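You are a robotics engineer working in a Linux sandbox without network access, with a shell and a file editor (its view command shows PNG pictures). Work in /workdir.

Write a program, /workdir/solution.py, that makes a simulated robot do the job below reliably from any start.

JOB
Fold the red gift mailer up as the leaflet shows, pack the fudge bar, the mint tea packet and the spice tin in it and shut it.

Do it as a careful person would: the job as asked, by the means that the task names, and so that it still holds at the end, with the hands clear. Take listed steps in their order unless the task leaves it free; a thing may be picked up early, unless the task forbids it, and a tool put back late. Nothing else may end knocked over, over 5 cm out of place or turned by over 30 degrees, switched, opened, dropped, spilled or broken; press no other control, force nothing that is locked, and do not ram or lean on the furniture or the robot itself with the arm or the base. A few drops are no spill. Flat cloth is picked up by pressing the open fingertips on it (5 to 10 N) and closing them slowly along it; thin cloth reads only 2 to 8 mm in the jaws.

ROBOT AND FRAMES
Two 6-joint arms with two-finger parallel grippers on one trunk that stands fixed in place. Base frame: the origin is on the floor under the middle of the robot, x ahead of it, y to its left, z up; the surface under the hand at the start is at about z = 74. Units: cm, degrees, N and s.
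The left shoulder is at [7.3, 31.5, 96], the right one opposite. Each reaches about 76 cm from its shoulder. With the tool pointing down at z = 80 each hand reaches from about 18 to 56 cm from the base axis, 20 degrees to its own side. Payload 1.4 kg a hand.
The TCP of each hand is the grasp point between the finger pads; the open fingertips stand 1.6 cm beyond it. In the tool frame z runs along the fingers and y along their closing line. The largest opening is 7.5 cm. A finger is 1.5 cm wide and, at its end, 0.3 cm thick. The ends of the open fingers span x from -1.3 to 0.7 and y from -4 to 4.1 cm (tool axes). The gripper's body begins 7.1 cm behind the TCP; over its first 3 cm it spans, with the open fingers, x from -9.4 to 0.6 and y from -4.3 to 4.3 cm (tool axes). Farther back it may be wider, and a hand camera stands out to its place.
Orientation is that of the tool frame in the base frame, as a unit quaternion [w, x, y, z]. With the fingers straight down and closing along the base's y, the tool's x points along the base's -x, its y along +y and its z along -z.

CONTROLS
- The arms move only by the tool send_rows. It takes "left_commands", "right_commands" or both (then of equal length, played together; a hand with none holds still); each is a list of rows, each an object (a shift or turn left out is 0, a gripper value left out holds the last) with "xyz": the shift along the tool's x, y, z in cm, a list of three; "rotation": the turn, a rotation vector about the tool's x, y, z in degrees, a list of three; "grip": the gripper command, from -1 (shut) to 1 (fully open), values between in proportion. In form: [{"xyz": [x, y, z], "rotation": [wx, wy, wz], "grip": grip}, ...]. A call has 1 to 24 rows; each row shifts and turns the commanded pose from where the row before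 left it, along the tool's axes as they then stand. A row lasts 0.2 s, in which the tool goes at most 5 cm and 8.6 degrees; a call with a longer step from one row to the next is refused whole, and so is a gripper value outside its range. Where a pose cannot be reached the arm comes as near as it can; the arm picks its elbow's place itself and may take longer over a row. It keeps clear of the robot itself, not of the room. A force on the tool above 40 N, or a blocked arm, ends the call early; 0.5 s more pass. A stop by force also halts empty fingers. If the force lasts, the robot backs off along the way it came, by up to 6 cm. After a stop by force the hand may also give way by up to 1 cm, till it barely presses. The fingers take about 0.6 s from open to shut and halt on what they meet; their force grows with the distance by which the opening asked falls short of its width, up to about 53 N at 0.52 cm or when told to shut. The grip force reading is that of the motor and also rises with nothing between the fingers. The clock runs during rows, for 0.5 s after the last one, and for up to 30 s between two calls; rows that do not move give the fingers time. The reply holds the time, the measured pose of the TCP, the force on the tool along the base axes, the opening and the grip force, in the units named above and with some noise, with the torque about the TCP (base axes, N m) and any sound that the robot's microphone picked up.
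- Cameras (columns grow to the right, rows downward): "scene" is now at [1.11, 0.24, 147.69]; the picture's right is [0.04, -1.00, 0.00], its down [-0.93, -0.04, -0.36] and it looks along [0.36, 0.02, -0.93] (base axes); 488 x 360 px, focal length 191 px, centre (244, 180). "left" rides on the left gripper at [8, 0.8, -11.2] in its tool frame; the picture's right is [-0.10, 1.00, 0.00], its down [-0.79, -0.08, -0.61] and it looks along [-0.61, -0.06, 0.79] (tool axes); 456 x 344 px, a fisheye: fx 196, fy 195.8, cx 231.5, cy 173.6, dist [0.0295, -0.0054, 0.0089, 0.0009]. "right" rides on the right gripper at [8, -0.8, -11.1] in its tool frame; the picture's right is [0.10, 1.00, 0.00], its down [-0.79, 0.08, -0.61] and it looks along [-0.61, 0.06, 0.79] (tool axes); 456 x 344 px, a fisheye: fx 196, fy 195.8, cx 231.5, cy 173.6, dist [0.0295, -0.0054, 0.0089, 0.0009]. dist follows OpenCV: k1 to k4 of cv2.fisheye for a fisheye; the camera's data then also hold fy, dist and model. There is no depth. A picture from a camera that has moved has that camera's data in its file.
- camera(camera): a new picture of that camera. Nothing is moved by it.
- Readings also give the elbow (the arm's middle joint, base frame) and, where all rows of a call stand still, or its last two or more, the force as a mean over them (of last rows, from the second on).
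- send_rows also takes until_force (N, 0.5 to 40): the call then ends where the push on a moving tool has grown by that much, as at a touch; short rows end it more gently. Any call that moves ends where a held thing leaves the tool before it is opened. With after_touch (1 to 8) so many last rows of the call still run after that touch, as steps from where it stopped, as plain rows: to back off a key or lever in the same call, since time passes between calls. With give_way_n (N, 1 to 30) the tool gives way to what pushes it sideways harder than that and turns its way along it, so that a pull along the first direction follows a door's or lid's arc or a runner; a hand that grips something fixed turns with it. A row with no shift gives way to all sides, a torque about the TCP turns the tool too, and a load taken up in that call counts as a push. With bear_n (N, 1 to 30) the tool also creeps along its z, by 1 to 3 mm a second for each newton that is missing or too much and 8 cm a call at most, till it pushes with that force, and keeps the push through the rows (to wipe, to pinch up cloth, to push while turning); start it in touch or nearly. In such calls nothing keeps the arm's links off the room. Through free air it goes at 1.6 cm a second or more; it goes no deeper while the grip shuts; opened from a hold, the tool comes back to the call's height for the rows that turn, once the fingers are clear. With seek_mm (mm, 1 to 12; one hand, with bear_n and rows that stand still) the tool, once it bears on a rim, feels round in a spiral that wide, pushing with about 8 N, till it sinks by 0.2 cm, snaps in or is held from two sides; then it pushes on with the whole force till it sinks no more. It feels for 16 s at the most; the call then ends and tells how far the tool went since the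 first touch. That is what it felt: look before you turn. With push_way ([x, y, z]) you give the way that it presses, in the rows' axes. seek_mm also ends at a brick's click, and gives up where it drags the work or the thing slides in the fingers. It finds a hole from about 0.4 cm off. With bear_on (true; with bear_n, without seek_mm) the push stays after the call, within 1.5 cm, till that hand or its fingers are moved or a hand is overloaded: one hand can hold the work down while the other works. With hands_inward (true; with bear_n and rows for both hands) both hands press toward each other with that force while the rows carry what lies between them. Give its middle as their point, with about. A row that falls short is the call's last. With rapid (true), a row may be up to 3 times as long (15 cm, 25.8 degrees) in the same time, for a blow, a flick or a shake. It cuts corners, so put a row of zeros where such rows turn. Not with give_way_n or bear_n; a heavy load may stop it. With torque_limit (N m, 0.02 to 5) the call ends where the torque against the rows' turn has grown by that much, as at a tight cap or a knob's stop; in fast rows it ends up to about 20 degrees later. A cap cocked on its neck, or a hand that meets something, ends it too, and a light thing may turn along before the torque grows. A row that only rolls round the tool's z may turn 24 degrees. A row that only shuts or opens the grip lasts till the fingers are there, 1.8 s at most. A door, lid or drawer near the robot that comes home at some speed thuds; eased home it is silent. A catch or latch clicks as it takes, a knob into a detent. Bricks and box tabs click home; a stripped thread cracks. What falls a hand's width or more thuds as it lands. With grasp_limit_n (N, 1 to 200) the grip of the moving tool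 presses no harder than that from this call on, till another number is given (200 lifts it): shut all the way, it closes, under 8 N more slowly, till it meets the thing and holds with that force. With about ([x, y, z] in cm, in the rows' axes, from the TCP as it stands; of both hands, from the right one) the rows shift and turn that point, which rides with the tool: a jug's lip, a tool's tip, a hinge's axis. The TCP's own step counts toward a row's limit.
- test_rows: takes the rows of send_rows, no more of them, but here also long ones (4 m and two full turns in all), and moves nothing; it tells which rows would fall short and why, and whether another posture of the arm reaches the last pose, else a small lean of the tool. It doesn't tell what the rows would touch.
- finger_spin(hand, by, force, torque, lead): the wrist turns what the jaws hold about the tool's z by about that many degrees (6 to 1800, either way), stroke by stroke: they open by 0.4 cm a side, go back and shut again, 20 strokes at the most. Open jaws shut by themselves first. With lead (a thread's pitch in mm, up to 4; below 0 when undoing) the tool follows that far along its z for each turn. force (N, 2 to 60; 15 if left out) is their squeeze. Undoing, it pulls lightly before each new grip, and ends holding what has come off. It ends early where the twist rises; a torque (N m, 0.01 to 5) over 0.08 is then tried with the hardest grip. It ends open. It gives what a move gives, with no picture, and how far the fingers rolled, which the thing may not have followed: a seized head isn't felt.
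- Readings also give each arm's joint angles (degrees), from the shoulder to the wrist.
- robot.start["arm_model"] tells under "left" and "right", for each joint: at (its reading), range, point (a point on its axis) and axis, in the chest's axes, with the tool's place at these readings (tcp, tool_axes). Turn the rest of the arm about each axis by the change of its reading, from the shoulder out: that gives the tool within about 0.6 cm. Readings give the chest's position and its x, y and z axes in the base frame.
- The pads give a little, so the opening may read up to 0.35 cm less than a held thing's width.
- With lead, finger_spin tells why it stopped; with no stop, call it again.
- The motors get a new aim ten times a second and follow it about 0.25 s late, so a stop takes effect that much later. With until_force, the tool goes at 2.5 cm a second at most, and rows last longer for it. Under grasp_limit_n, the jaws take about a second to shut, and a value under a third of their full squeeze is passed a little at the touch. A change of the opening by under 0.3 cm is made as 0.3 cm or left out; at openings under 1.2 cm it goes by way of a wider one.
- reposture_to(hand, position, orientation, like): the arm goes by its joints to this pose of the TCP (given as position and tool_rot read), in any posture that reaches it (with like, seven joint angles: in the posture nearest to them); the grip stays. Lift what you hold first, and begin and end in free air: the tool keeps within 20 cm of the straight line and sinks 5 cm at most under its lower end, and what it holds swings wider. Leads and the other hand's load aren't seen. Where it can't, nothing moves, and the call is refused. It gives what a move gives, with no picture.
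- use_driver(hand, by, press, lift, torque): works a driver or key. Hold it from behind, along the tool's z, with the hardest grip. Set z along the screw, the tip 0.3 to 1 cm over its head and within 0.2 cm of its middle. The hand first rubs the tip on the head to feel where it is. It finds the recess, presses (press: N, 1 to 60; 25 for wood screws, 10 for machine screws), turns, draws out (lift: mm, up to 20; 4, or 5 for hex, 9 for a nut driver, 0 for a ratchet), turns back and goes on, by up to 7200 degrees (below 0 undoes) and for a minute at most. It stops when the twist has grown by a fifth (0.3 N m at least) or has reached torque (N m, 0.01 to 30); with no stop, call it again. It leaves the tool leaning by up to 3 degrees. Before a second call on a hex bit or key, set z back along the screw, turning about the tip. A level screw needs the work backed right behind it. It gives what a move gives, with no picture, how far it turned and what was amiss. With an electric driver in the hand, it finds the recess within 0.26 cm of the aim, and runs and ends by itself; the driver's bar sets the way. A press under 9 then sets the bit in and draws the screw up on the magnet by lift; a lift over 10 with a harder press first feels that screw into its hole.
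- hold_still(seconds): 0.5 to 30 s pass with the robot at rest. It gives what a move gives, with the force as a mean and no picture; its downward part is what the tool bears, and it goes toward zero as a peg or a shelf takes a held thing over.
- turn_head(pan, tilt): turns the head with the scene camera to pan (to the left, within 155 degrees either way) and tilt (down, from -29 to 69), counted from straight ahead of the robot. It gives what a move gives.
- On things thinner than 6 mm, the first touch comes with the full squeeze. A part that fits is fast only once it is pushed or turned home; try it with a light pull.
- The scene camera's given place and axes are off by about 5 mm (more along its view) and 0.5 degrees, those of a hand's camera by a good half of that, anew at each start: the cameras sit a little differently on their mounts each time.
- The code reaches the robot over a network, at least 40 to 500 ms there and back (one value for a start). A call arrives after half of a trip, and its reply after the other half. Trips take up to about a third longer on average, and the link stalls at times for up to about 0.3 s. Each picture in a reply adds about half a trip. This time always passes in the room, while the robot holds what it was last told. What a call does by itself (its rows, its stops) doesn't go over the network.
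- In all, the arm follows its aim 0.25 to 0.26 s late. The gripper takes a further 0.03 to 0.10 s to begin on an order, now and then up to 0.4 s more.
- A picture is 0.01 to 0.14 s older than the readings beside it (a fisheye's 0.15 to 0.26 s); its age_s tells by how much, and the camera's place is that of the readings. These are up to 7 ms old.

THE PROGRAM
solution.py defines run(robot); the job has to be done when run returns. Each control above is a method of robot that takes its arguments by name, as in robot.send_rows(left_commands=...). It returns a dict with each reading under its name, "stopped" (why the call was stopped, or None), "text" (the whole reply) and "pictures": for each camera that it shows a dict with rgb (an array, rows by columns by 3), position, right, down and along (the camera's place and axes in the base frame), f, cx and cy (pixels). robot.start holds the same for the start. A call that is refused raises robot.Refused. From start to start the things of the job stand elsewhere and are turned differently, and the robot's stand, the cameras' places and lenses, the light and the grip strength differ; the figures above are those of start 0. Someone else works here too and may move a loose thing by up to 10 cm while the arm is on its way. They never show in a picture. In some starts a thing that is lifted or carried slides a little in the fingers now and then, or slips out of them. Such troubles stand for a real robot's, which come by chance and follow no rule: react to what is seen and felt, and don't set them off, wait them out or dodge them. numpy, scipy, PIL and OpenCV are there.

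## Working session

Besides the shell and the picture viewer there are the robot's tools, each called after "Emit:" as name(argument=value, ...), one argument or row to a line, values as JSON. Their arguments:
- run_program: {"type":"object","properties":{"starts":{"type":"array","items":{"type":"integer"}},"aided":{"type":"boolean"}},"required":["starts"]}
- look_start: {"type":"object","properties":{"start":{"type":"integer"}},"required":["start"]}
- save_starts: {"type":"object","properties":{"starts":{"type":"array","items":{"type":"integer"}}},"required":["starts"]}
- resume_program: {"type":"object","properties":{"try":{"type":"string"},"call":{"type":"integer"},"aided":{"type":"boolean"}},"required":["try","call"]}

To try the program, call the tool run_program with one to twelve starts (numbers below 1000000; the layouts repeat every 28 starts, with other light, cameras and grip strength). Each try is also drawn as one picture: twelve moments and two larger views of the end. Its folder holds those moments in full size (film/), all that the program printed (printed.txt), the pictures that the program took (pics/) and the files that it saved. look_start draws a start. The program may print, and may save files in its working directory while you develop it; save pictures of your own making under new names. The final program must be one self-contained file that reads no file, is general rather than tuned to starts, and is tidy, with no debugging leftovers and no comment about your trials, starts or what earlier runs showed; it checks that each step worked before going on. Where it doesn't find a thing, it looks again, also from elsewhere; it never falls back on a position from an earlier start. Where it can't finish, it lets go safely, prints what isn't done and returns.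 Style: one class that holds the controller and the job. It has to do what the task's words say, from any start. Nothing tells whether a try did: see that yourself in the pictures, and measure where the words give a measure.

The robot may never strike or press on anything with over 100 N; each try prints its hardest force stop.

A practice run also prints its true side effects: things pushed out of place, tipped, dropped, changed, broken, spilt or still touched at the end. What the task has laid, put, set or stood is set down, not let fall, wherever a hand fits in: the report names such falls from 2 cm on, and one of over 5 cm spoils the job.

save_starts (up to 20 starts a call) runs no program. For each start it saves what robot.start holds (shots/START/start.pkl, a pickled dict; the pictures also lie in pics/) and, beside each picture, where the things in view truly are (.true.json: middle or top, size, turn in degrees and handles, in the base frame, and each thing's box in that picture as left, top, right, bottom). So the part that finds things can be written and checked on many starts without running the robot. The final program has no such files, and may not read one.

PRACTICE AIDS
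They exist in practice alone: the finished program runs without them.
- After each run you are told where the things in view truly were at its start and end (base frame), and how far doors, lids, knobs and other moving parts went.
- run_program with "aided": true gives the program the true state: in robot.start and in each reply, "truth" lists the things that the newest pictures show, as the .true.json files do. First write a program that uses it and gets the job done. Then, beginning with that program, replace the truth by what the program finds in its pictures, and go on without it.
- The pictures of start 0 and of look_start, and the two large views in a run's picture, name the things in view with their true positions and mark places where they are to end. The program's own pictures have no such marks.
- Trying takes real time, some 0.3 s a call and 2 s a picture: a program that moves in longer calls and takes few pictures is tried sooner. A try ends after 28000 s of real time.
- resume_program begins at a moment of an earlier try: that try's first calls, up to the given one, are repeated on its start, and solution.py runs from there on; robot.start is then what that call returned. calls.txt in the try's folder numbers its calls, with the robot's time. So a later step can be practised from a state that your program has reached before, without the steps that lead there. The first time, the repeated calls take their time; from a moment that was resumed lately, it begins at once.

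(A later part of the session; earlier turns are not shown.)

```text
truly, at the start (base frame, cm): red gift mailer middle [32.0, 8.9, 74.1], turned -81.0 degrees; fudge bar middle [33.2, 46.3, 74.9], turned -52.0 degrees; red gift mailer inside top [32.3, 8.9, 74.3], turned -81.0 degrees; mint tea packet middle [22.3, 45.7, 74.9], turned 142.0 degrees; spice tin middle [32.0, -22.1, 74.9], turned -170.0 degrees; red gift mailer right front ear middle [24.7, -3.9, 74.1], turned to -0.0 degrees (shut 90.0, open 0.0); red gift mailer front wall middle [22.8, 7.4, 74.1], turned to 0.0 degrees (shut 90.0, open 0.0); red gift mailer right outer wall middle [34.0, -4.0, 74.1], turned to -0.0 degrees (shut 90.0, open 0.0); red gift mailer right wall top middle [34.6, -7.9, 74.1], turned to 0.0 degrees (shut 90.0, open 0.0); red gift mailer right inner wall middle [35.2, -11.8, 74.1], turned to 0.0 degrees (shut 90.0, open 0.0); red gift mailer right back ear middle [42.8, -1.1, 74.1], turned to 0.0 degrees (shut 90.0, open 0.0); red gift mailer back wall middle [41.2, 10.3, 74.1], turned to -0.0 degrees (shut 90.0, open 0.0); red gift mailer left inner wall middle [28.7, 29.5, 74.1], turned to 0.0 degrees (shut 90.0, open 0.0); red gift mailer left front ear middle [21.1, 18.8, 74.1], turned to -0.0 degrees (shut 90.0, open 0.0); red gift mailer left wall top middle [29.3, 25.6, 74.1], turned to 0.0 degrees (shut 90.0, open 0.0); red gift mailer left outer wall middle [29.9, 21.7, 74.1], turned to -0.0 degrees (shut 90.0, open 0.0)
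truly, at the end (base frame, cm): red gift mailer middle [40.2, -0.4, 74.1], turned -90.0 degrees; red gift mailer right wall top middle [40.2, -9.4, 81.5], turned to 80.3 degrees (shut 90.0, open 0.0); red gift mailer right outer wall middle [40.2, -9.7, 77.8], turned to 89.7 degrees (shut 90.0, open 0.0); red gift mailer left wall top middle [40.2, 8.7, 81.5], turned to 80.5 degrees (shut 90.0, open 0.0); red gift mailer right inner wall middle [40.2, -9.0, 78.0], turned to 99.1 degrees (shut 90.0, open 0.0); red gift mailer left outer wall middle [40.2, 9.0, 77.8], turned to 89.7 degrees (shut 90.0, open 0.0); red gift mailer right lid wing middle [40.4, -8.0, 78.6], turned to 102.0 degrees (shut 90.0, open 0.0); red gift mailer left inner wall middle [40.2, 8.3, 78.0], turned to 98.9 degrees (shut 90.0, open 0.0); red gift mailer left lid wing middle [40.4, 7.3, 78.6], turned to 101.2 degrees (shut 90.0, open 0.0)
truly, parts that move: red gift mailer right front ear turns from 90 (shut) to 0 (open) degrees: -0 at the start, -8.9 to 152.6 on the way, 89.5 at the end; red gift mailer front wall turns from 90 (shut) to 0 (open) degrees: 0 at the start, 0 to 139.5 on the way, 89.4 at the end; red gift mailer right outer wall turns from 90 (shut) to 0 (open) degrees: -0 at the start, -1.7 to 90.4 on the way, 89.7 at the end; red gift mailer right wall top turns from 90 (shut) to 0 (open) degrees: 0 at the start, -0.3 to 97.9 on the way, 80.3 at the end; red gift mailer right inner wall turns from 90 (shut) to 0 (open) degrees: 0 at the start, 0 to 111.2 on the way, 99.1 at the end; red gift mailer right back ear turns from 90 (shut) to 0 (open) degrees: 0 at the start, -52.2 to 152.3 on the way, 89.5 at the end; red gift mailer back wall turns from 90 (shut) to 0 (open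) degrees: -0 at the start, -0 to 161.4 on the way, 90.9 at the end; red gift mailer left inner wall turns from 90 (shut) to 0 (open) degrees: 0 at the start, -1.1 to 110.2 on the way, 98.9 at the end

start 88: the program ran to its end; ended at 1069 s after 599 calls; force stops 0; side effects: none; picture: runs/104_start88/film.png
truly, at the start (base frame, cm): red gift mailer middle [42.1, 13.7, 74.1], turned -111.0 degrees; fudge bar middle [53.1, 40.7, 74.9], turned -31.0 degrees; red gift mailer inside top [42.5, 13.6, 74.3], turned -111.0 degrees; mint tea packet middle [67.7, 33.7, 74.9], turned -96.0 degrees; spice tin middle [45.9, -17.2, 74.9], turned 94.0 degrees; red gift mailer left front ear middle [37.7, 27.8, 74.1], turned to -0.0 degrees (shut 90.0, open 0.0); red gift mailer right front ear middle [29.5, 6.3, 74.1], turned to -0.0 degrees (shut 90.0, open 0.0); red gift mailer right wall top middle [36.0, -2.1, 74.1], turned to 0.0 degrees (shut 90.0, open 0.0); red gift mailer right inner wall middle [34.6, -5.8, 74.1], turned to 0.0 degrees (shut 90.0, open 0.0); red gift mailer right outer wall middle [37.5, 1.6, 74.1], turned to -0.0 degrees (shut 90.0, open 0.0); red gift mailer left outer wall middle [46.8, 25.8, 74.1], turned to -0.0 degrees (shut 90.0, open 0.0); red gift mailer left wall top middle [48.3, 29.6, 74.1], turned to 0.0 degrees (shut 90.0, open 0.0); red gift mailer front wall middle [33.5, 17.1, 74.1], turned to -0.0 degrees (shut 90.0, open 0.0); red gift mailer left inner wall middle [49.7, 33.2, 74.1], turned to 0.0 degrees (shut 90.0, open 0.0); red gift mailer right back ear middle [46.5, -0.3, 74.1], turned to 0.0 degrees (shut 90.0, open 0.0); red gift mailer left back ear middle [54.8, 21.2, 74.1], turned to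 0.0 degrees (shut 90.0, open 0.0)
truly, at the end (base frame, cm): red gift mailer middle [40.9, -1.5, 74.1], turned -90.0 degrees; red gift mailer right wall top middle [40.9, -10.5, 81.5], turned to 80.3 degrees (shut 90.0, open 0.0); red gift mailer left wall top middle [40.8, 7.5, 81.5], turned to 80.3 degrees (shut 90.0, open 0.0); red gift mailer right outer wall middle [40.9, -10.9, 77.8], turned to 89.7 degrees (shut 90.0, open 0.0); red gift mailer left outer wall middle [40.8, 7.8, 77.8], turned to 89.7 degrees (shut 90.0, open 0.0); red gift mailer right inner wall middle [40.9, -10.2, 78.0], turned to 99.1 degrees (shut 90.0, open 0.0); red gift mailer left inner wall middle [40.8, 7.1, 78.0], turned to 99.0 degrees (shut 90.0, open 0.0); red gift mailer right lid wing middle [41.1, -9.5, 78.5], turned to 95.6 degrees (shut 90.0, open 0.0); red gift mailer left lid wing middle [41.0, 6.2, 78.6], turned to 101.0 degrees (shut 90.0, open 0.0)
truly, parts that move: red gift mailer left front ear turns from 90 (shut) to 0 (open) degrees: -0 at the start, -9.7 to 158.9 on the way, 89.6 at the end; red gift mailer right front ear turns from 90 (shut) to 0 (open) degrees: -0 at the start, -9.7 to 156.8 on the way, 89.5 at the end; red gift mailer right wall top turns from 90 (shut) to 0 (open) degrees: 0 at the start, -1 to 95.7 on the way, 80.3 at the end; red gift mailer right inner wall turns from 90 (shut) to 0 (open) degrees: 0 at the start, -0.8 to 111.2 on the way, 99.1 at the end; red gift mailer right outer wall turns from 90 (shut) to 0 (open) degrees: -0 at the start, -1.6 to 90.4 on the way, 89.7 at the end; red gift mailer left outer wall turns from 90 (shut) to 0 (open) degrees: -0 at the start, -0 to 90.4 on the way, 89.7 at the end; red gift mailer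 left wall top turns from 90 (shut) to 0 (open) degrees: 0 at the start, -0.1 to 99.2 on the way, 80.3 at the end; red gift mailer front wall turns from 90 (shut) to 0 (open) degrees: -0 at the start, -0.1 to 139.8 on the way, 89.4 at the end

start 89: the program ran to its end; ended at 1577 s after 998 calls; force stops 0; side effects: none; picture: runs/104_start89/film.png
truly, at the start (base frame, cm): red gift mailer middle [42.3, -3.7, 74.1], turned -69.0 degrees; fudge bar middle [47.4, 34.4, 74.9], turned -78.0 degrees; red gift mailer inside top [42.7, -3.5, 74.3], turned -69.0 degrees; mint tea packet middle [53.6, 23.7, 74.9], turned -162.0 degrees; spice tin middle [46.4, -38.4, 74.9], turned -138.0 degrees; red gift mailer front wall middle [33.6, -6.9, 74.1], turned to -0.0 degrees (shut 90.0, open 0.0); red gift mailer right front ear middle [37.8, -17.7, 74.1], turned to -0.0 degrees (shut 90.0, open 0.0); red gift mailer left front ear middle [29.7, 3.9, 74.1], turned to -0.0 degrees (shut 90.0, open 0.0); red gift mailer right outer wall middle [46.9, -15.8, 74.1], turned to -0.0 degrees (shut 90.0, open 0.0); red gift mailer right wall top middle [48.3, -19.6, 74.1], turned to 0.0 degrees (shut 90.0, open 0.0); red gift mailer left outer wall middle [37.7, 8.5, 74.1], turned to -0.0 degrees (shut 90.0, open 0.0); red gift mailer right inner wall middle [49.6, -23.2, 74.1], turned to 0.0 degrees (shut 90.0, open 0.0); red gift mailer back wall middle [51.0, -0.4, 74.1], turned to -0.0 degrees (shut 90.0, open 0.0); red gift mailer right back ear middle [54.9, -11.2, 74.1], turned to 0.0 degrees (shut 90.0, open 0.0); red gift mailer left wall top middle [36.3, 12.2, 74.1], turned to 0.0 degrees (shut 90.0, open 0.0); red gift mailer left back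 ear middle [46.8, 10.3, 74.1], turned to 0.0 degrees (shut 90.0, open 0.0)
truly, at the end (base frame, cm): red gift mailer middle [42.3, -3.7, 74.1], turned -69.0 degrees; fudge bar middle [47.4, 34.4, 74.9], turned -78.0 degrees; red gift mailer inside top [42.7, -3.5, 74.3], turned -69.0 degrees; mint tea packet middle [53.6, 23.7, 74.9], turned -162.0 degrees; spice tin middle [46.4, -38.4, 74.9], turned -138.0 degrees; red gift mailer left inner wall middle [35.0, 15.9, 74.1], turned to 0.0 degrees (shut 90.0, open 0.0); red gift mailer right front ear middle [37.8, -17.7, 74.1], turned to -0.0 degrees (shut 90.0, open 0.0); red gift mailer right inner wall middle [49.6, -23.2, 74.1], turned to 0.0 degrees (shut 90.0, open 0.0); red gift mailer left wall top middle [36.3, 12.2, 74.1], turned to 0.0 degrees (shut 90.0, open 0.0); red gift mailer right wall top middle [48.3, -19.6, 74.1], turned to 0.0 degrees (shut 90.0, open 0.0); red gift mailer right outer wall middle [46.9, -15.8, 74.1], turned to -0.0 degrees (shut 90.0, open 0.0); red gift mailer left outer wall middle [37.7, 8.5, 74.1], turned to -0.0 degrees (shut 90.0, open 0.0); red gift mailer left back ear middle [46.8, 10.3, 74.1], turned to 0.0 degrees (shut 90.0, open 0.0); red gift mailer front wall middle [33.6, -6.9, 74.1], turned to -0.0 degrees (shut 90.0, open 0.0); red gift mailer left front ear middle [29.7, 3.9, 74.1], turned to -0.0 degrees (shut 90.0, open 0.0); red gift mailer left lid wing middle [55.7, 13.0, 74.1], turned to 0.0 degrees (shut 90.0, open 0.0)
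truly, parts that move: red gift mailer front wall turns from 90 (shut) to 0 (open) degrees: -0 at the start, -0 to -0 on the way, -0 at the end; red gift mailer right front ear turns from 90 (shut) to 0 (open) degrees: -0 at the start, -0 to -0 on the way, -0 at the end; red gift mailer left front ear turns from 90 (shut) to 0 (open) degrees: -0 at the start, -0 to -0 on the way, -0 at the end; red gift mailer right outer wall turns from 90 (shut) to 0 (open) degrees: -0 at the start, -0 to -0 on the way, -0 at the end; red gift mailer right wall top turns from 90 (shut) to 0 (open) degrees: 0 at the start, 0 to 0 on the way, 0 at the end; red gift mailer left outer wall turns from 90 (shut) to 0 (open) degrees: -0 at the start, -0 to -0 on the way, -0 at the end; red gift mailer right inner wall turns from 90 (shut) to 0 (open) degrees: 0 at the start, 0 to 0 on the way, 0 at the end; red gift mailer back wall turns from 90 (shut) to 0 (open) degrees: -0 at the start, -0 to -0 on the way, -0 at the end
Stopped because the front wall is not up. Not done: close the left side, close the right side, pack the fudge bar, pack the mint tea packet, pack the spice tin, shut the lid.

start 90: the program ran to its end; ended at 1130 s after 630 calls; force stops 0; side effects: none; picture: runs/104_start90/film.png
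truly, at the start (base frame, cm): red gift mailer middle [48.0, -14.6, 74.1], turned -140.0 degrees; fudge bar middle [53.0, 24.5, 74.9], turned 93.0 degrees; red gift mailer inside top [48.2, -14.9, 74.3], turned -140.0 degrees; mint tea packet middle [70.3, 13.3, 74.9], turned 30.0 degrees; spice tin middle [41.9, -40.2, 74.9], turned 91.0 degrees; red gift mailer right wall top middle [35.0, -25.5, 74.1], turned to 0.0 degrees (shut 90.0, open 0.0); red gift mailer right outer wall middle [38.1, -23.0, 74.1], turned to -0.0 degrees (shut 90.0, open 0.0); red gift mailer right front ear middle [33.3, -15.0, 74.1], turned to -0.0 degrees (shut 90.0, open 0.0); red gift mailer right inner wall middle [32.0, -28.1, 74.1], turned to 0.0 degrees (shut 90.0, open 0.0); red gift mailer right back ear middle [45.1, -29.0, 74.1], turned to 0.0 degrees (shut 90.0, open 0.0); red gift mailer front wall middle [42.0, -7.5, 74.1], turned to 0.0 degrees (shut 90.0, open 0.0); red gift mailer left front ear middle [50.8, -0.1, 74.1], turned to -0.0 degrees (shut 90.0, open 0.0); red gift mailer back wall middle [54.0, -21.7, 74.1], turned to -0.0 degrees (shut 90.0, open 0.0); red gift mailer right lid wing middle [51.6, -35.7, 74.1], turned to 0.0 degrees (shut 90.0, open 0.0); red gift mailer lid middle [59.9, -28.6, 74.1], turned to -0.0 degrees (shut 90.0, open 0.0); red gift mailer left outer wall middle [57.9, -6.1, 74.1], turned to -0.0 degrees (shut 90.0, open 0.0)
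truly, at the end (base frame, cm): red gift mailer middle [40.6, 0.0, 74.1], turned -87.0 degrees; red gift mailer right wall top middle [41.1, -9.0, 81.5], turned to 80.5 degrees (shut 90.0, open 0.0); red gift mailer right outer wall middle [41.1, -9.4, 77.8], turned to 89.7 degrees (shut 90.0, open 0.0); red gift mailer left wall top middle [40.1, 9.0, 81.5], turned to 80.7 degrees (shut 90.0, open 0.0); red gift mailer right inner wall middle [41.1, -8.7, 78.0], turned to 98.9 degrees (shut 90.0, open 0.0); red gift mailer right lid wing middle [41.3, -7.8, 78.5], turned to 98.4 degrees (shut 90.0, open 0.0); red gift mailer left outer wall middle [40.1, 9.3, 77.8], turned to 89.7 degrees (shut 90.0, open 0.0); red gift mailer left inner wall middle [40.2, 8.6, 78.0], turned to 98.6 degrees (shut 90.0, open 0.0); red gift mailer left lid wing middle [40.4, 7.8, 78.5], turned to 97.4 degrees (shut 90.0, open 0.0)
truly, parts that move: red gift mailer right wall top turns from 90 (shut) to 0 (open) degrees: 0 at the start, -1 to 94.9 on the way, 80.5 at the end; red gift mailer right outer wall turns from 90 (shut) to 0 (open) degrees: -0 at the start, -1.5 to 91 on the way, 89.7 at the end; red gift mailer right front ear turns from 90 (shut) to 0 (open) degrees: -0 at the start, -9.8 to 156.2 on the way, 89.5 at the end; red gift mailer right inner wall turns from 90 (shut) to 0 (open) degrees: 0 at the start, -0.8 to 111.3 on the way, 98.9 at the end; red gift mailer right back ear turns from 90 (shut) to 0 (open) degrees: 0 at the start, -40.6 to 151.3 on the way, 89.5 at the end; red gift mailer front wall turns from 90 (shut) to 0 (open) degrees: 0 at the start, 0 to 139.9 on the way, 89.4 at the end; red gift mailer left front ear turns from 90 (shut) to 0 (open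) degrees: -0 at the start, -9.8 to 160 on the way, 89.5 at the end; red gift mailer back wall turns from 90 (shut) to 0 (open) degrees: -0 at the start, -0 to 161.1 on the way, 90.9 at the end

start 91: the program ran to its end; ended at 1270 s after 640 calls; force stops 0; side effects: none; picture: runs/104_start91/film.png
truly, at the start (base frame, cm): red gift mailer middle [37.2, 5.1, 74.1], turned 50.0 degrees; fudge bar middle [31.4, 36.1, 74.9], turned 80.0 degrees; red gift mailer inside top [36.9, 5.3, 74.3], turned 50.0 degrees; mint tea packet middle [58.8, 31.1, 74.9], turned 135.0 degrees; spice tin middle [50.6, -18.1, 74.9], turned 26.0 degrees; red gift mailer left wall top middle [26.2, -7.9, 74.1], turned to 0.0 degrees (shut 90.0, open 0.0); red gift mailer left outer wall middle [28.8, -4.9, 74.1], turned to -0.0 degrees (shut 90.0, open 0.0); red gift mailer left inner wall middle [23.7, -10.9, 74.1], turned to 0.0 degrees (shut 90.0, open 0.0); red gift mailer right lid wing middle [30.2, 25.3, 74.1], turned to 0.0 degrees (shut 90.0, open 0.0); red gift mailer left back ear middle [22.8, 2.2, 74.1], turned to 0.0 degrees (shut 90.0, open 0.0); red gift mailer right back ear middle [37.6, 19.8, 74.1], turned to 0.0 degrees (shut 90.0, open 0.0); red gift mailer left front ear middle [36.8, -9.6, 74.1], turned to -0.0 degrees (shut 90.0, open 0.0); red gift mailer back wall middle [30.1, 11.1, 74.1], turned to -0.0 degrees (shut 90.0, open 0.0); red gift mailer right wall top middle [48.1, 18.1, 74.1], turned to 0.0 degrees (shut 90.0, open 0.0); red gift mailer right inner wall middle [50.7, 21.0, 74.1], turned to 0.0 degrees (shut 90.0, open 0.0); red gift mailer left lid wing middle [16.1, 8.6, 74.1], turned to 0.0 degrees (shut 90.0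, open 0.0)
truly, at the end (base frame, cm): red gift mailer middle [40.2, -0.6, 74.1], turned -89.0 degrees; red gift mailer right wall top middle [40.3, -9.6, 81.5], turned to 80.3 degrees (shut 90.0, open 0.0); red gift mailer left wall top middle [40.0, 8.4, 81.5], turned to 80.3 degrees (shut 90.0, open 0.0); red gift mailer right outer wall middle [40.3, -10.0, 77.8], turned to 89.7 degrees (shut 90.0, open 0.0); red gift mailer right inner wall middle [40.3, -9.2, 78.0], turned to 99.1 degrees (shut 90.0, open 0.0); red gift mailer left outer wall middle [40.0, 8.7, 77.8], turned to 89.7 degrees (shut 90.0, open 0.0); red gift mailer right lid wing middle [40.5, -8.3, 78.5], turned to 100.1 degrees (shut 90.0, open 0.0); red gift mailer left inner wall middle [40.0, 8.0, 78.0], turned to 99.0 degrees (shut 90.0, open 0.0); red gift mailer left lid wing middle [40.2, 7.1, 78.6], turned to 101.1 degrees (shut 90.0, open 0.0)
truly, parts that move: red gift mailer left wall top turns from 90 (shut) to 0 (open) degrees: 0 at the start, -1 to 98.3 on the way, 80.3 at the end; red gift mailer left outer wall turns from 90 (shut) to 0 (open) degrees: -0 at the start, -0 to 90.4 on the way, 89.7 at the end; red gift mailer left inner wall turns from 90 (shut) to 0 (open) degrees: 0 at the start, -0.8 to 111.1 on the way, 99 at the end; red gift mailer right lid wing turns from 90 (shut) to 0 (open) degrees: 0 at the start, -0.4 to 170.6 on the way, 100.1 at the end; red gift mailer left back ear turns from 90 (shut) to 0 (open) degrees: 0 at the start, -74.6 to 152.1 on the way, 89.5 at the end; red gift mailer right back ear turns from 90 (shut) to 0 (open) degrees: 0 at the start, -47.8 to 152.1 on the way, 89.5 at the end; red gift mailer left front ear turns from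 90 (shut) to 0 (open) degrees: -0 at the start, -7.2 to 157.8 on the way, 89.6 at the end; red gift mailer back wall turns from 90 (shut) to 0 (open) degrees: -0 at the start, -0 to 161.3 on the way, 90.9 at the end

start 92: the program ran to its end; ended at 1397 s after 676 calls; force stops 1, the hardest at 40 N; side effects: none; picture: runs/104_start92/film.png
truly, at the start (base frame, cm): red gift mailer middle [39.3, -12.5, 74.1], turned 44.0 degrees; fudge bar middle [31.4, 40.2, 74.9], turned 157.0 degrees; red gift mailer inside top [39.0, -12.2, 74.3], turned 44.0 degrees; mint tea packet middle [49.2, 18.9, 74.9], turned 148.0 degrees; spice tin middle [43.1, -42.5, 74.9], turned 145.0 degrees; red gift mailer left back ear middle [24.6, -13.8, 74.1], turned to 0.0 degrees (shut 90.0, open 0.0); red gift mailer back wall middle [32.9, -5.7, 74.1], turned to -0.0 degrees (shut 90.0, open 0.0); red gift mailer left outer wall middle [29.9, -21.4, 74.1], turned to -0.0 degrees (shut 90.0, open 0.0); red gift mailer left wall top middle [27.0, -24.2, 74.1], turned to 0.0 degrees (shut 90.0, open 0.0); red gift mailer left lid wing middle [18.7, -6.6, 74.1], turned to 0.0 degrees (shut 90.0, open 0.0); red gift mailer lid middle [26.6, 0.9, 74.1], turned to -0.0 degrees (shut 90.0, open 0.0); red gift mailer left inner wall middle [24.1, -26.9, 74.1], turned to 0.0 degrees (shut 90.0, open 0.0); red gift mailer left front ear middle [37.3, -27.0, 74.1], turned to -0.0 degrees (shut 90.0, open 0.0); red gift mailer front wall middle [45.7, -19.2, 74.1], turned to 0.0 degrees (shut 90.0, open 0.0); red gift mailer right back ear middle [41.3, 2.1, 74.1], turned to 0.0 degrees (shut 90.0, open 0.0); red gift mailer right outer wall middle [48.7, -3.5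, 74.1], turned to -0.0 degrees (shut 90.0, open 0.0)
truly, at the end (base frame, cm): red gift mailer middle [40.0, -1.0, 74.1], turned -90.0 degrees; red gift mailer right wall top middle [40.0, -10.1, 81.5], turned to 80.2 degrees (shut 90.0, open 0.0); red gift mailer left wall top middle [40.0, 8.0, 81.5], turned to 80.6 degrees (shut 90.0, open 0.0); red gift mailer right outer wall middle [40.0, -10.4, 77.8], turned to 89.7 degrees (shut 90.0, open 0.0); red gift mailer right inner wall middle [40.0, -9.7, 78.0], turned to 99.2 degrees (shut 90.0, open 0.0); red gift mailer left outer wall middle [40.0, 8.3, 77.8], turned to 89.7 degrees (shut 90.0, open 0.0); red gift mailer right lid wing middle [40.2, -8.7, 78.6], turned to 101.1 degrees (shut 90.0, open 0.0); red gift mailer left inner wall middle [40.0, 7.6, 78.0], turned to 98.8 degrees (shut 90.0, open 0.0); red gift mailer left lid wing middle [40.2, 6.7, 78.6], turned to 99.8 degrees (shut 90.0, open 0.0)
truly, parts that move: red gift mailer left back ear turns from 90 (shut) to 0 (open) degrees: 0 at the start, -73.8 to 153.8 on the way, 89.5 at the end; red gift mailer back wall turns from 90 (shut) to 0 (open) degrees: -0 at the start, -0 to 161 on the way, 90.9 at the end; red gift mailer left outer wall turns from 90 (shut) to 0 (open) degrees: -0 at the start, -0.1 to 90.4 on the way, 89.7 at the end; red gift mailer left wall top turns from 90 (shut) to 0 (open) degrees: 0 at the start, -1 to 98.8 on the way, 80.6 at the end; red gift mailer left lid wing turns from 90 (shut) to 0 (open) degrees: 0 at the start, -25.3 to 168.1 on the way, 99.8 at the end; red gift mailer lid turns from 90 (shut) to 0 (open) degrees: -0 at the start, -48.2 to 91.5 on the way, 91.5 at the end; red gift mailer left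 inner wall turns from 90 (shut) to 0 (open) degrees: 0 at the start, -0.8 to 111.2 on the way, 98.8 at the end; red gift mailer left front ear turns from 90 (shut) to 0 (open) degrees: -0 at the start, -9.5 to 156.2 on the way, 89.5 at the end

start 93: the program ran to its end; ended at 1102 s after 638 calls; force stops 0; side effects: none; picture: runs/104_start93/film.png
truly, at the start (base frame, cm): red gift mailer middle [44.6, -9.6, 74.1], turned -86.0 degrees; fudge bar middle [38.5, 28.9, 74.9], turned -105.0 degrees; red gift mailer inside top [45.0, -9.6, 74.3], turned -86.0 degrees; mint tea packet middle [47.4, 33.6, 74.9], turned 167.0 degrees; spice tin middle [42.6, -42.5, 74.9], turned 147.0 degrees; red gift mailer left front ear middle [34.6, 1.3, 74.1], turned to -0.0 degrees (shut 90.0, open 0.0); red gift mailer left inner wall middle [43.1, 11.2, 74.1], turned to 0.0 degrees (shut 90.0, open 0.0); red gift mailer left wall top middle [43.4, 7.3, 74.1], turned to 0.0 degrees (shut 90.0, open 0.0); red gift mailer front wall middle [35.3, -10.2, 74.1], turned to 0.0 degrees (shut 90.0, open 0.0); red gift mailer left outer wall middle [43.7, 3.4, 74.1], turned to -0.0 degrees (shut 90.0, open 0.0); red gift mailer right front ear middle [36.2, -21.7, 74.1], turned to -0.0 degrees (shut 90.0, open 0.0); red gift mailer right outer wall middle [45.5, -22.6, 74.1], turned to -0.0 degrees (shut 90.0, open 0.0); red gift mailer left back ear middle [52.9, 2.5, 74.1], turned to 0.0 degrees (shut 90.0, open 0.0); red gift mailer right wall top middle [45.7, -26.6, 74.1], turned to 0.0 degrees (shut 90.0, open 0.0); red gift mailer back wall middle [53.9, -9.0, 74.1], turned to -0.0 degrees (shut 90.0, open 0.0); red gift mailer right inner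 wall middle [46.0, -30.5, 74.1], turned to 0.0 degrees (shut 90.0, open 0.0)
truly, at the end (base frame, cm): red gift mailer middle [39.2, -2.0, 74.1], turned -90.0 degrees; red gift mailer right wall top middle [39.2, -11.1, 81.5], turned to 80.4 degrees (shut 90.0, open 0.0); red gift mailer left wall top middle [39.2, 7.0, 81.5], turned to 80.1 degrees (shut 90.0, open 0.0); red gift mailer right outer wall middle [39.2, -11.4, 77.8], turned to 89.7 degrees (shut 90.0, open 0.0); red gift mailer right inner wall middle [39.2, -10.7, 78.0], turned to 99.0 degrees (shut 90.0, open 0.0); red gift mailer left outer wall middle [39.2, 7.3, 77.8], turned to 89.7 degrees (shut 90.0, open 0.0); red gift mailer right lid wing middle [39.4, -9.7, 78.6], turned to 100.9 degrees (shut 90.0, open 0.0); red gift mailer left inner wall middle [39.2, 6.6, 78.0], turned to 99.2 degrees (shut 90.0, open 0.0); red gift mailer left lid wing middle [39.4, 5.8, 78.5], turned to 98.5 degrees (shut 90.0, open 0.0)
truly, parts that move: red gift mailer left front ear turns from 90 (shut) to 0 (open) degrees: -0 at the start, -10.8 to 159.5 on the way, 89.5 at the end; red gift mailer left inner wall turns from 90 (shut) to 0 (open) degrees: 0 at the start, -0.3 to 111.5 on the way, 99.2 at the end; red gift mailer left wall top turns from 90 (shut) to 0 (open) degrees: 0 at the start, -0.3 to 93.7 on the way, 80.1 at the end; red gift mailer front wall turns from 90 (shut) to 0 (open) degrees: 0 at the start, -0.1 to 140.4 on the way, 89.4 at the end; red gift mailer left outer wall turns from 90 (shut) to 0 (open) degrees: -0 at the start, -1.3 to 91 on the way, 89.7 at the end; red gift mailer right front ear turns from 90 (shut) to 0 (open) degrees: -0 at the start, -10.8 to 153.1 on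 the way, 89.5 at the end; red gift mailer right outer wall turns from 90 (shut) to 0 (open) degrees: -0 at the start, -0 to 90.4 on the way, 89.7 at the end; red gift mailer left back ear turns from 90 (shut) to 0 (open) degrees: 0 at the start, -75.6 to 154 on the way, 89.5 at the end

start 94: the program ran to its end; ended at 1063 s after 580 calls; force stops 0; side effects: none; picture: runs/104_start94/film.png
truly, at the start (base frame, cm): red gift mailer middle [48.2, 1.4, 74.1], turned -3.0 degrees; fudge bar middle [48.0, 46.8, 74.9], turned -93.0 degrees; red gift mailer inside top [48.2, 1.8, 74.3], turned -3.0 degrees; mint tea packet middle [30.1, 43.9, 74.9], turned -156.0 degrees; spice tin middle [48.5, -20.3, 74.9], turned 95.0 degrees; red gift mailer left lid wing middle [38.2, 20.3, 74.1], turned to 0.0 degrees (shut 90.0, open 0.0); red gift mailer left back ear middle [37.1, 11.2, 74.1], turned to 0.0 degrees (shut 90.0, open 0.0); red gift mailer lid middle [49.1, 19.9, 74.1], turned to -0.0 degrees (shut 90.0, open 0.0); red gift mailer tuck flap middle [49.5, 28.6, 74.1], turned to -0.0 degrees (shut 90.0, open 0.0); red gift mailer left wall top middle [31.2, 2.3, 74.1], turned to 0.0 degrees (shut 90.0, open 0.0); red gift mailer left inner wall middle [27.3, 2.5, 74.1], turned to 0.0 degrees (shut 90.0, open 0.0); red gift mailer back wall middle [48.6, 10.7, 74.1], turned to -0.0 degrees (shut 90.0, open 0.0); red gift mailer left outer wall middle [35.2, 2.1, 74.1], turned to -0.0 degrees (shut 90.0, open 0.0); red gift mailer right lid wing middle [60.0, 19.3, 74.1], turned to 0.0 degrees (shut 90.0, open 0.0); red gift mailer left front ear middle [36.2, -7.1, 74.1], turned to -0.0 degrees (shut 90.0, open 0.0); red gift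 mailer right back ear middle [60.1, 10.0, 74.1], turned to 0.0 degrees (shut 90.0, open 0.0)
truly, at the end (base frame, cm): red gift mailer middle [38.6, 0.4, 74.1], turned -89.0 degrees; red gift mailer right wall top middle [38.7, -8.7, 81.5], turned to 80.3 degrees (shut 90.0, open 0.0); red gift mailer right outer wall middle [38.7, -9.0, 77.8], turned to 89.7 degrees (shut 90.0, open 0.0); red gift mailer left wall top middle [38.5, 9.4, 81.5], turned to 80.7 degrees (shut 90.0, open 0.0); red gift mailer right inner wall middle [38.7, -8.3, 78.0], turned to 99.0 degrees (shut 90.0, open 0.0); red gift mailer left outer wall middle [38.5, 9.7, 77.8], turned to 89.7 degrees (shut 90.0, open 0.0); red gift mailer right lid wing middle [38.9, -7.4, 78.5], turned to 99.5 degrees (shut 90.0, open 0.0); red gift mailer left inner wall middle [38.5, 9.0, 78.0], turned to 98.7 degrees (shut 90.0, open 0.0); red gift mailer left lid wing middle [38.7, 8.2, 78.5], turned to 98.4 degrees (shut 90.0, open 0.0)
truly, parts that move: red gift mailer left lid wing turns from 90 (shut) to 0 (open) degrees: 0 at the start, 0 to 168.2 on the way, 98.4 at the end; red gift mailer left back ear turns from 90 (shut) to 0 (open) degrees: 0 at the start, -39.7 to 149.2 on the way, 89.5 at the end; red gift mailer lid turns from 90 (shut) to 0 (open) degrees: -0 at the start, -47.9 to 91.5 on the way, 91.5 at the end; red gift mailer tuck flap turns from 90 (shut) to 0 (open) degrees: -0 at the start, -0.3 to 122 on the way, 88.2 at the end; red gift mailer left wall top turns from 90 (shut) to 0 (open) degrees: 0 at the start, -0.3 to 98 on the way, 80.7 at the end; red gift mailer left inner wall turns from 90 (shut) to 0 (open) degrees: 0 at the start, -0.1 to 108.4 on the way,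 98.7 at the end; red gift mailer back wall turns from 90 (shut) to 0 (open) degrees: -0 at the start, -0 to 160.8 on the way, 90.9 at the end; red gift mailer left outer wall turns from 90 (shut) to 0 (open) degrees: -0 at the start, -1.6 to 90.4 on the way, 89.7 at the end

start 95: the program ran to its end; ended at 1093 s after 558 calls; force stops 0; side effects: none; picture: runs/104_start95/film.png
truly, at the start (base frame, cm): red gift mailer middle [42.5, -6.0, 74.1], turned -52.0 degrees; fudge bar middle [44.5, 17.1, 74.9], turned -98.0 degrees; red gift mailer inside top [42.8, -5.7, 74.3], turned -52.0 degrees; mint tea packet middle [63.1, 32.0, 74.9], turned -51.0 degrees; spice tin middle [42.5, -30.5, 74.9], turned -80.0 degrees; red gift mailer front wall middle [35.1, -11.6, 74.1], turned to 0.0 degrees (shut 90.0, open 0.0); red gift mailer left front ear middle [28.2, -2.5, 74.1], turned to -0.0 degrees (shut 90.0, open 0.0); red gift mailer left inner wall middle [29.6, 10.6, 74.1], turned to 0.0 degrees (shut 90.0, open 0.0); red gift mailer left wall top middle [32.0, 7.5, 74.1], turned to 0.0 degrees (shut 90.0, open 0.0); red gift mailer left outer wall middle [34.5, 4.3, 74.1], turned to -0.0 degrees (shut 90.0, open 0.0); red gift mailer right front ear middle [42.3, -20.7, 74.1], turned to -0.0 degrees (shut 90.0, open 0.0); red gift mailer left back ear middle [42.6, 8.8, 74.1], turned to 0.0 degrees (shut 90.0, open 0.0); red gift mailer right outer wall middle [50.4, -16.2, 74.1], turned to -0.0 degrees (shut 90.0, open 0.0); red gift mailer back wall middle [49.8, -0.2, 74.1], turned to -0.0 degrees (shut 90.0, open 0.0); red gift mailer left lid wing middle [50.3, 13.9, 74.1], turned to 0.0 degrees (shut 90.0, open 0.0);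 red gift mailer right wall top middle [52.9, -19.4, 74.1], turned to 0.0 degrees (shut 90.0, open 0.0)
truly, at the end (base frame, cm): red gift mailer middle [39.0, -1.0, 74.1], turned -91.0 degrees; red gift mailer right wall top middle [38.8, -10.0, 81.5], turned to 80.6 degrees (shut 90.0, open 0.0); red gift mailer left wall top middle [39.1, 8.0, 81.5], turned to 80.4 degrees (shut 90.0, open 0.0); red gift mailer right outer wall middle [38.8, -10.3, 77.8], turned to 89.7 degrees (shut 90.0, open 0.0); red gift mailer left outer wall middle [39.1, 8.4, 77.8], turned to 89.7 degrees (shut 90.0, open 0.0); red gift mailer right inner wall middle [38.8, -9.6, 78.0], turned to 98.8 degrees (shut 90.0, open 0.0); red gift mailer left inner wall middle [39.1, 7.6, 78.0], turned to 99.0 degrees (shut 90.0, open 0.0); red gift mailer right lid wing middle [39.0, -8.7, 78.5], turned to 100.3 degrees (shut 90.0, open 0.0); red gift mailer left lid wing middle [39.3, 6.8, 78.5], turned to 98.7 degrees (shut 90.0, open 0.0)
truly, parts that move: red gift mailer front wall turns from 90 (shut) to 0 (open) degrees: 0 at the start, 0 to 140 on the way, 89.4 at the end; red gift mailer left front ear turns from 90 (shut) to 0 (open) degrees: -0 at the start, -10 to 159.3 on the way, 89.5 at the end; red gift mailer left inner wall turns from 90 (shut) to 0 (open) degrees: 0 at the start, -0.1 to 111.2 on the way, 99 at the end; red gift mailer left wall top turns from 90 (shut) to 0 (open) degrees: 0 at the start, -0.1 to 99.2 on the way, 80.4 at the end; red gift mailer left outer wall turns from 90 (shut) to 0 (open) degrees: -0 at the start, -0 to 90.4 on the way, 89.7 at the end; red gift mailer right front ear turns from 90 (shut) to 0 (open) degrees: -0 at the start,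 -10 to 155.9 on the way, 89.5 at the end; red gift mailer left back ear turns from 90 (shut) to 0 (open) degrees: 0 at the start, -75.1 to 149.3 on the way, 89.5 at the end; red gift mailer right outer wall turns from 90 (shut) to 0 (open) degrees: -0 at the start, -1.6 to 90.4 on the way, 89.7 at the end
```

```bash
cd /workdir; cmp solution.py v/final_104.py && echo same; grep -n "self.log\|truth" solution.py; ls runs/104_start89 runs/104_start89/pics | head -40; head -70 runs/104_start89/calls.txt | cut -c1-200; cat runs/104_start*/printed.txt
```

```text
same
919:        """Whether a treat that a view shows at a place lies in the box, in truth."""
runs/104_start89:
calls.txt
film
film.png
pics
printed.txt
solution.py

runs/104_start89/pics:
000_left.json
000_left.png
000_right.json
000_right.png
000_scene.json
000_scene.png
003_scene.json
003_scene.png
007_left.json
007_left.png
010_left.json
010_left.png
014_left.json
014_left.png
017_left.json
017_left.png
021_left.json
021_left.png
026_right.json
026_right.png
029_right.json
029_right.png
033_right.json
033_right.png
036_right.json
036_right.png
040_right.json
040_right.png
042_scene.json
042_scene.png
044_scene.json
1 2.7 s send_rows
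2 4.0 s turn_head
3 4.3 s camera
4 8.7 s send_rows
5 9.7 s send_rows
6 10.0 s camera
7 12.0 s send_rows
8 13.0 s send_rows
9 13.2 s camera
10 16.8 s send_rows
11 17.8 s send_rows
12 18.1 s camera
13 20.4 s send_rows
14 21.4 s send_rows
15 21.7 s camera
16 25.7 s send_rows
17 26.7 s send_rows
18 26.9 s camera
19 30.3 s send_rows
20 34.1 s send_rows
21 35.1 s send_rows
22 35.4 s camera
23 37.3 s send_rows
24 38.3 s send_rows
25 38.6 s camera
26 42.2 s send_rows
27 43.2 s send_rows
28 43.5 s camera
29 45.8 s send_rows
30 46.8 s send_rows
31 47.1 s camera
32 50.8 s send_rows
33 51.8 s send_rows
34 52.1 s camera
35 55.3 s send_rows
36 55.5 s camera
37 58.2 s turn_head
38 58.5 s camera
39 60.0 s turn_head
40 60.2 s camera
41 61.8 s turn_head
42 62.1 s camera
43 63.6 s turn_head
44 63.9 s camera
45 68.2 s send_rows
46 69.4 s send_rows
47 70.4 s send_rows
48 70.7 s camera
49 71.9 s send_rows
50 73.1 s send_rows
51 77.3 s send_rows
52 78.6 s turn_head
53 78.9 s camera
54 83.2 s send_rows
55 84.4 s send_rows
56 85.4 s send_rows
57 85.7 s camera
58 86.9 s send_rows
59 88.1 s send_rows
60 92.3 s send_rows
61 93.6 s turn_head
62 93.9 s camera
63 98.2 s send_rows
64 99.4 s send_rows
65 100.4 s send_rows
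66 100.7 s camera
67 101.9 s send_rows
68 103.1 s send_rows
69 107.3 s send_rows
70 108.6 s turn_head
Stopped because the front wall is not up. Not done: close the left side, close the right side, pack the fudge bar, pack the mint tea packet, pack the spice tin, shut the lid.
```

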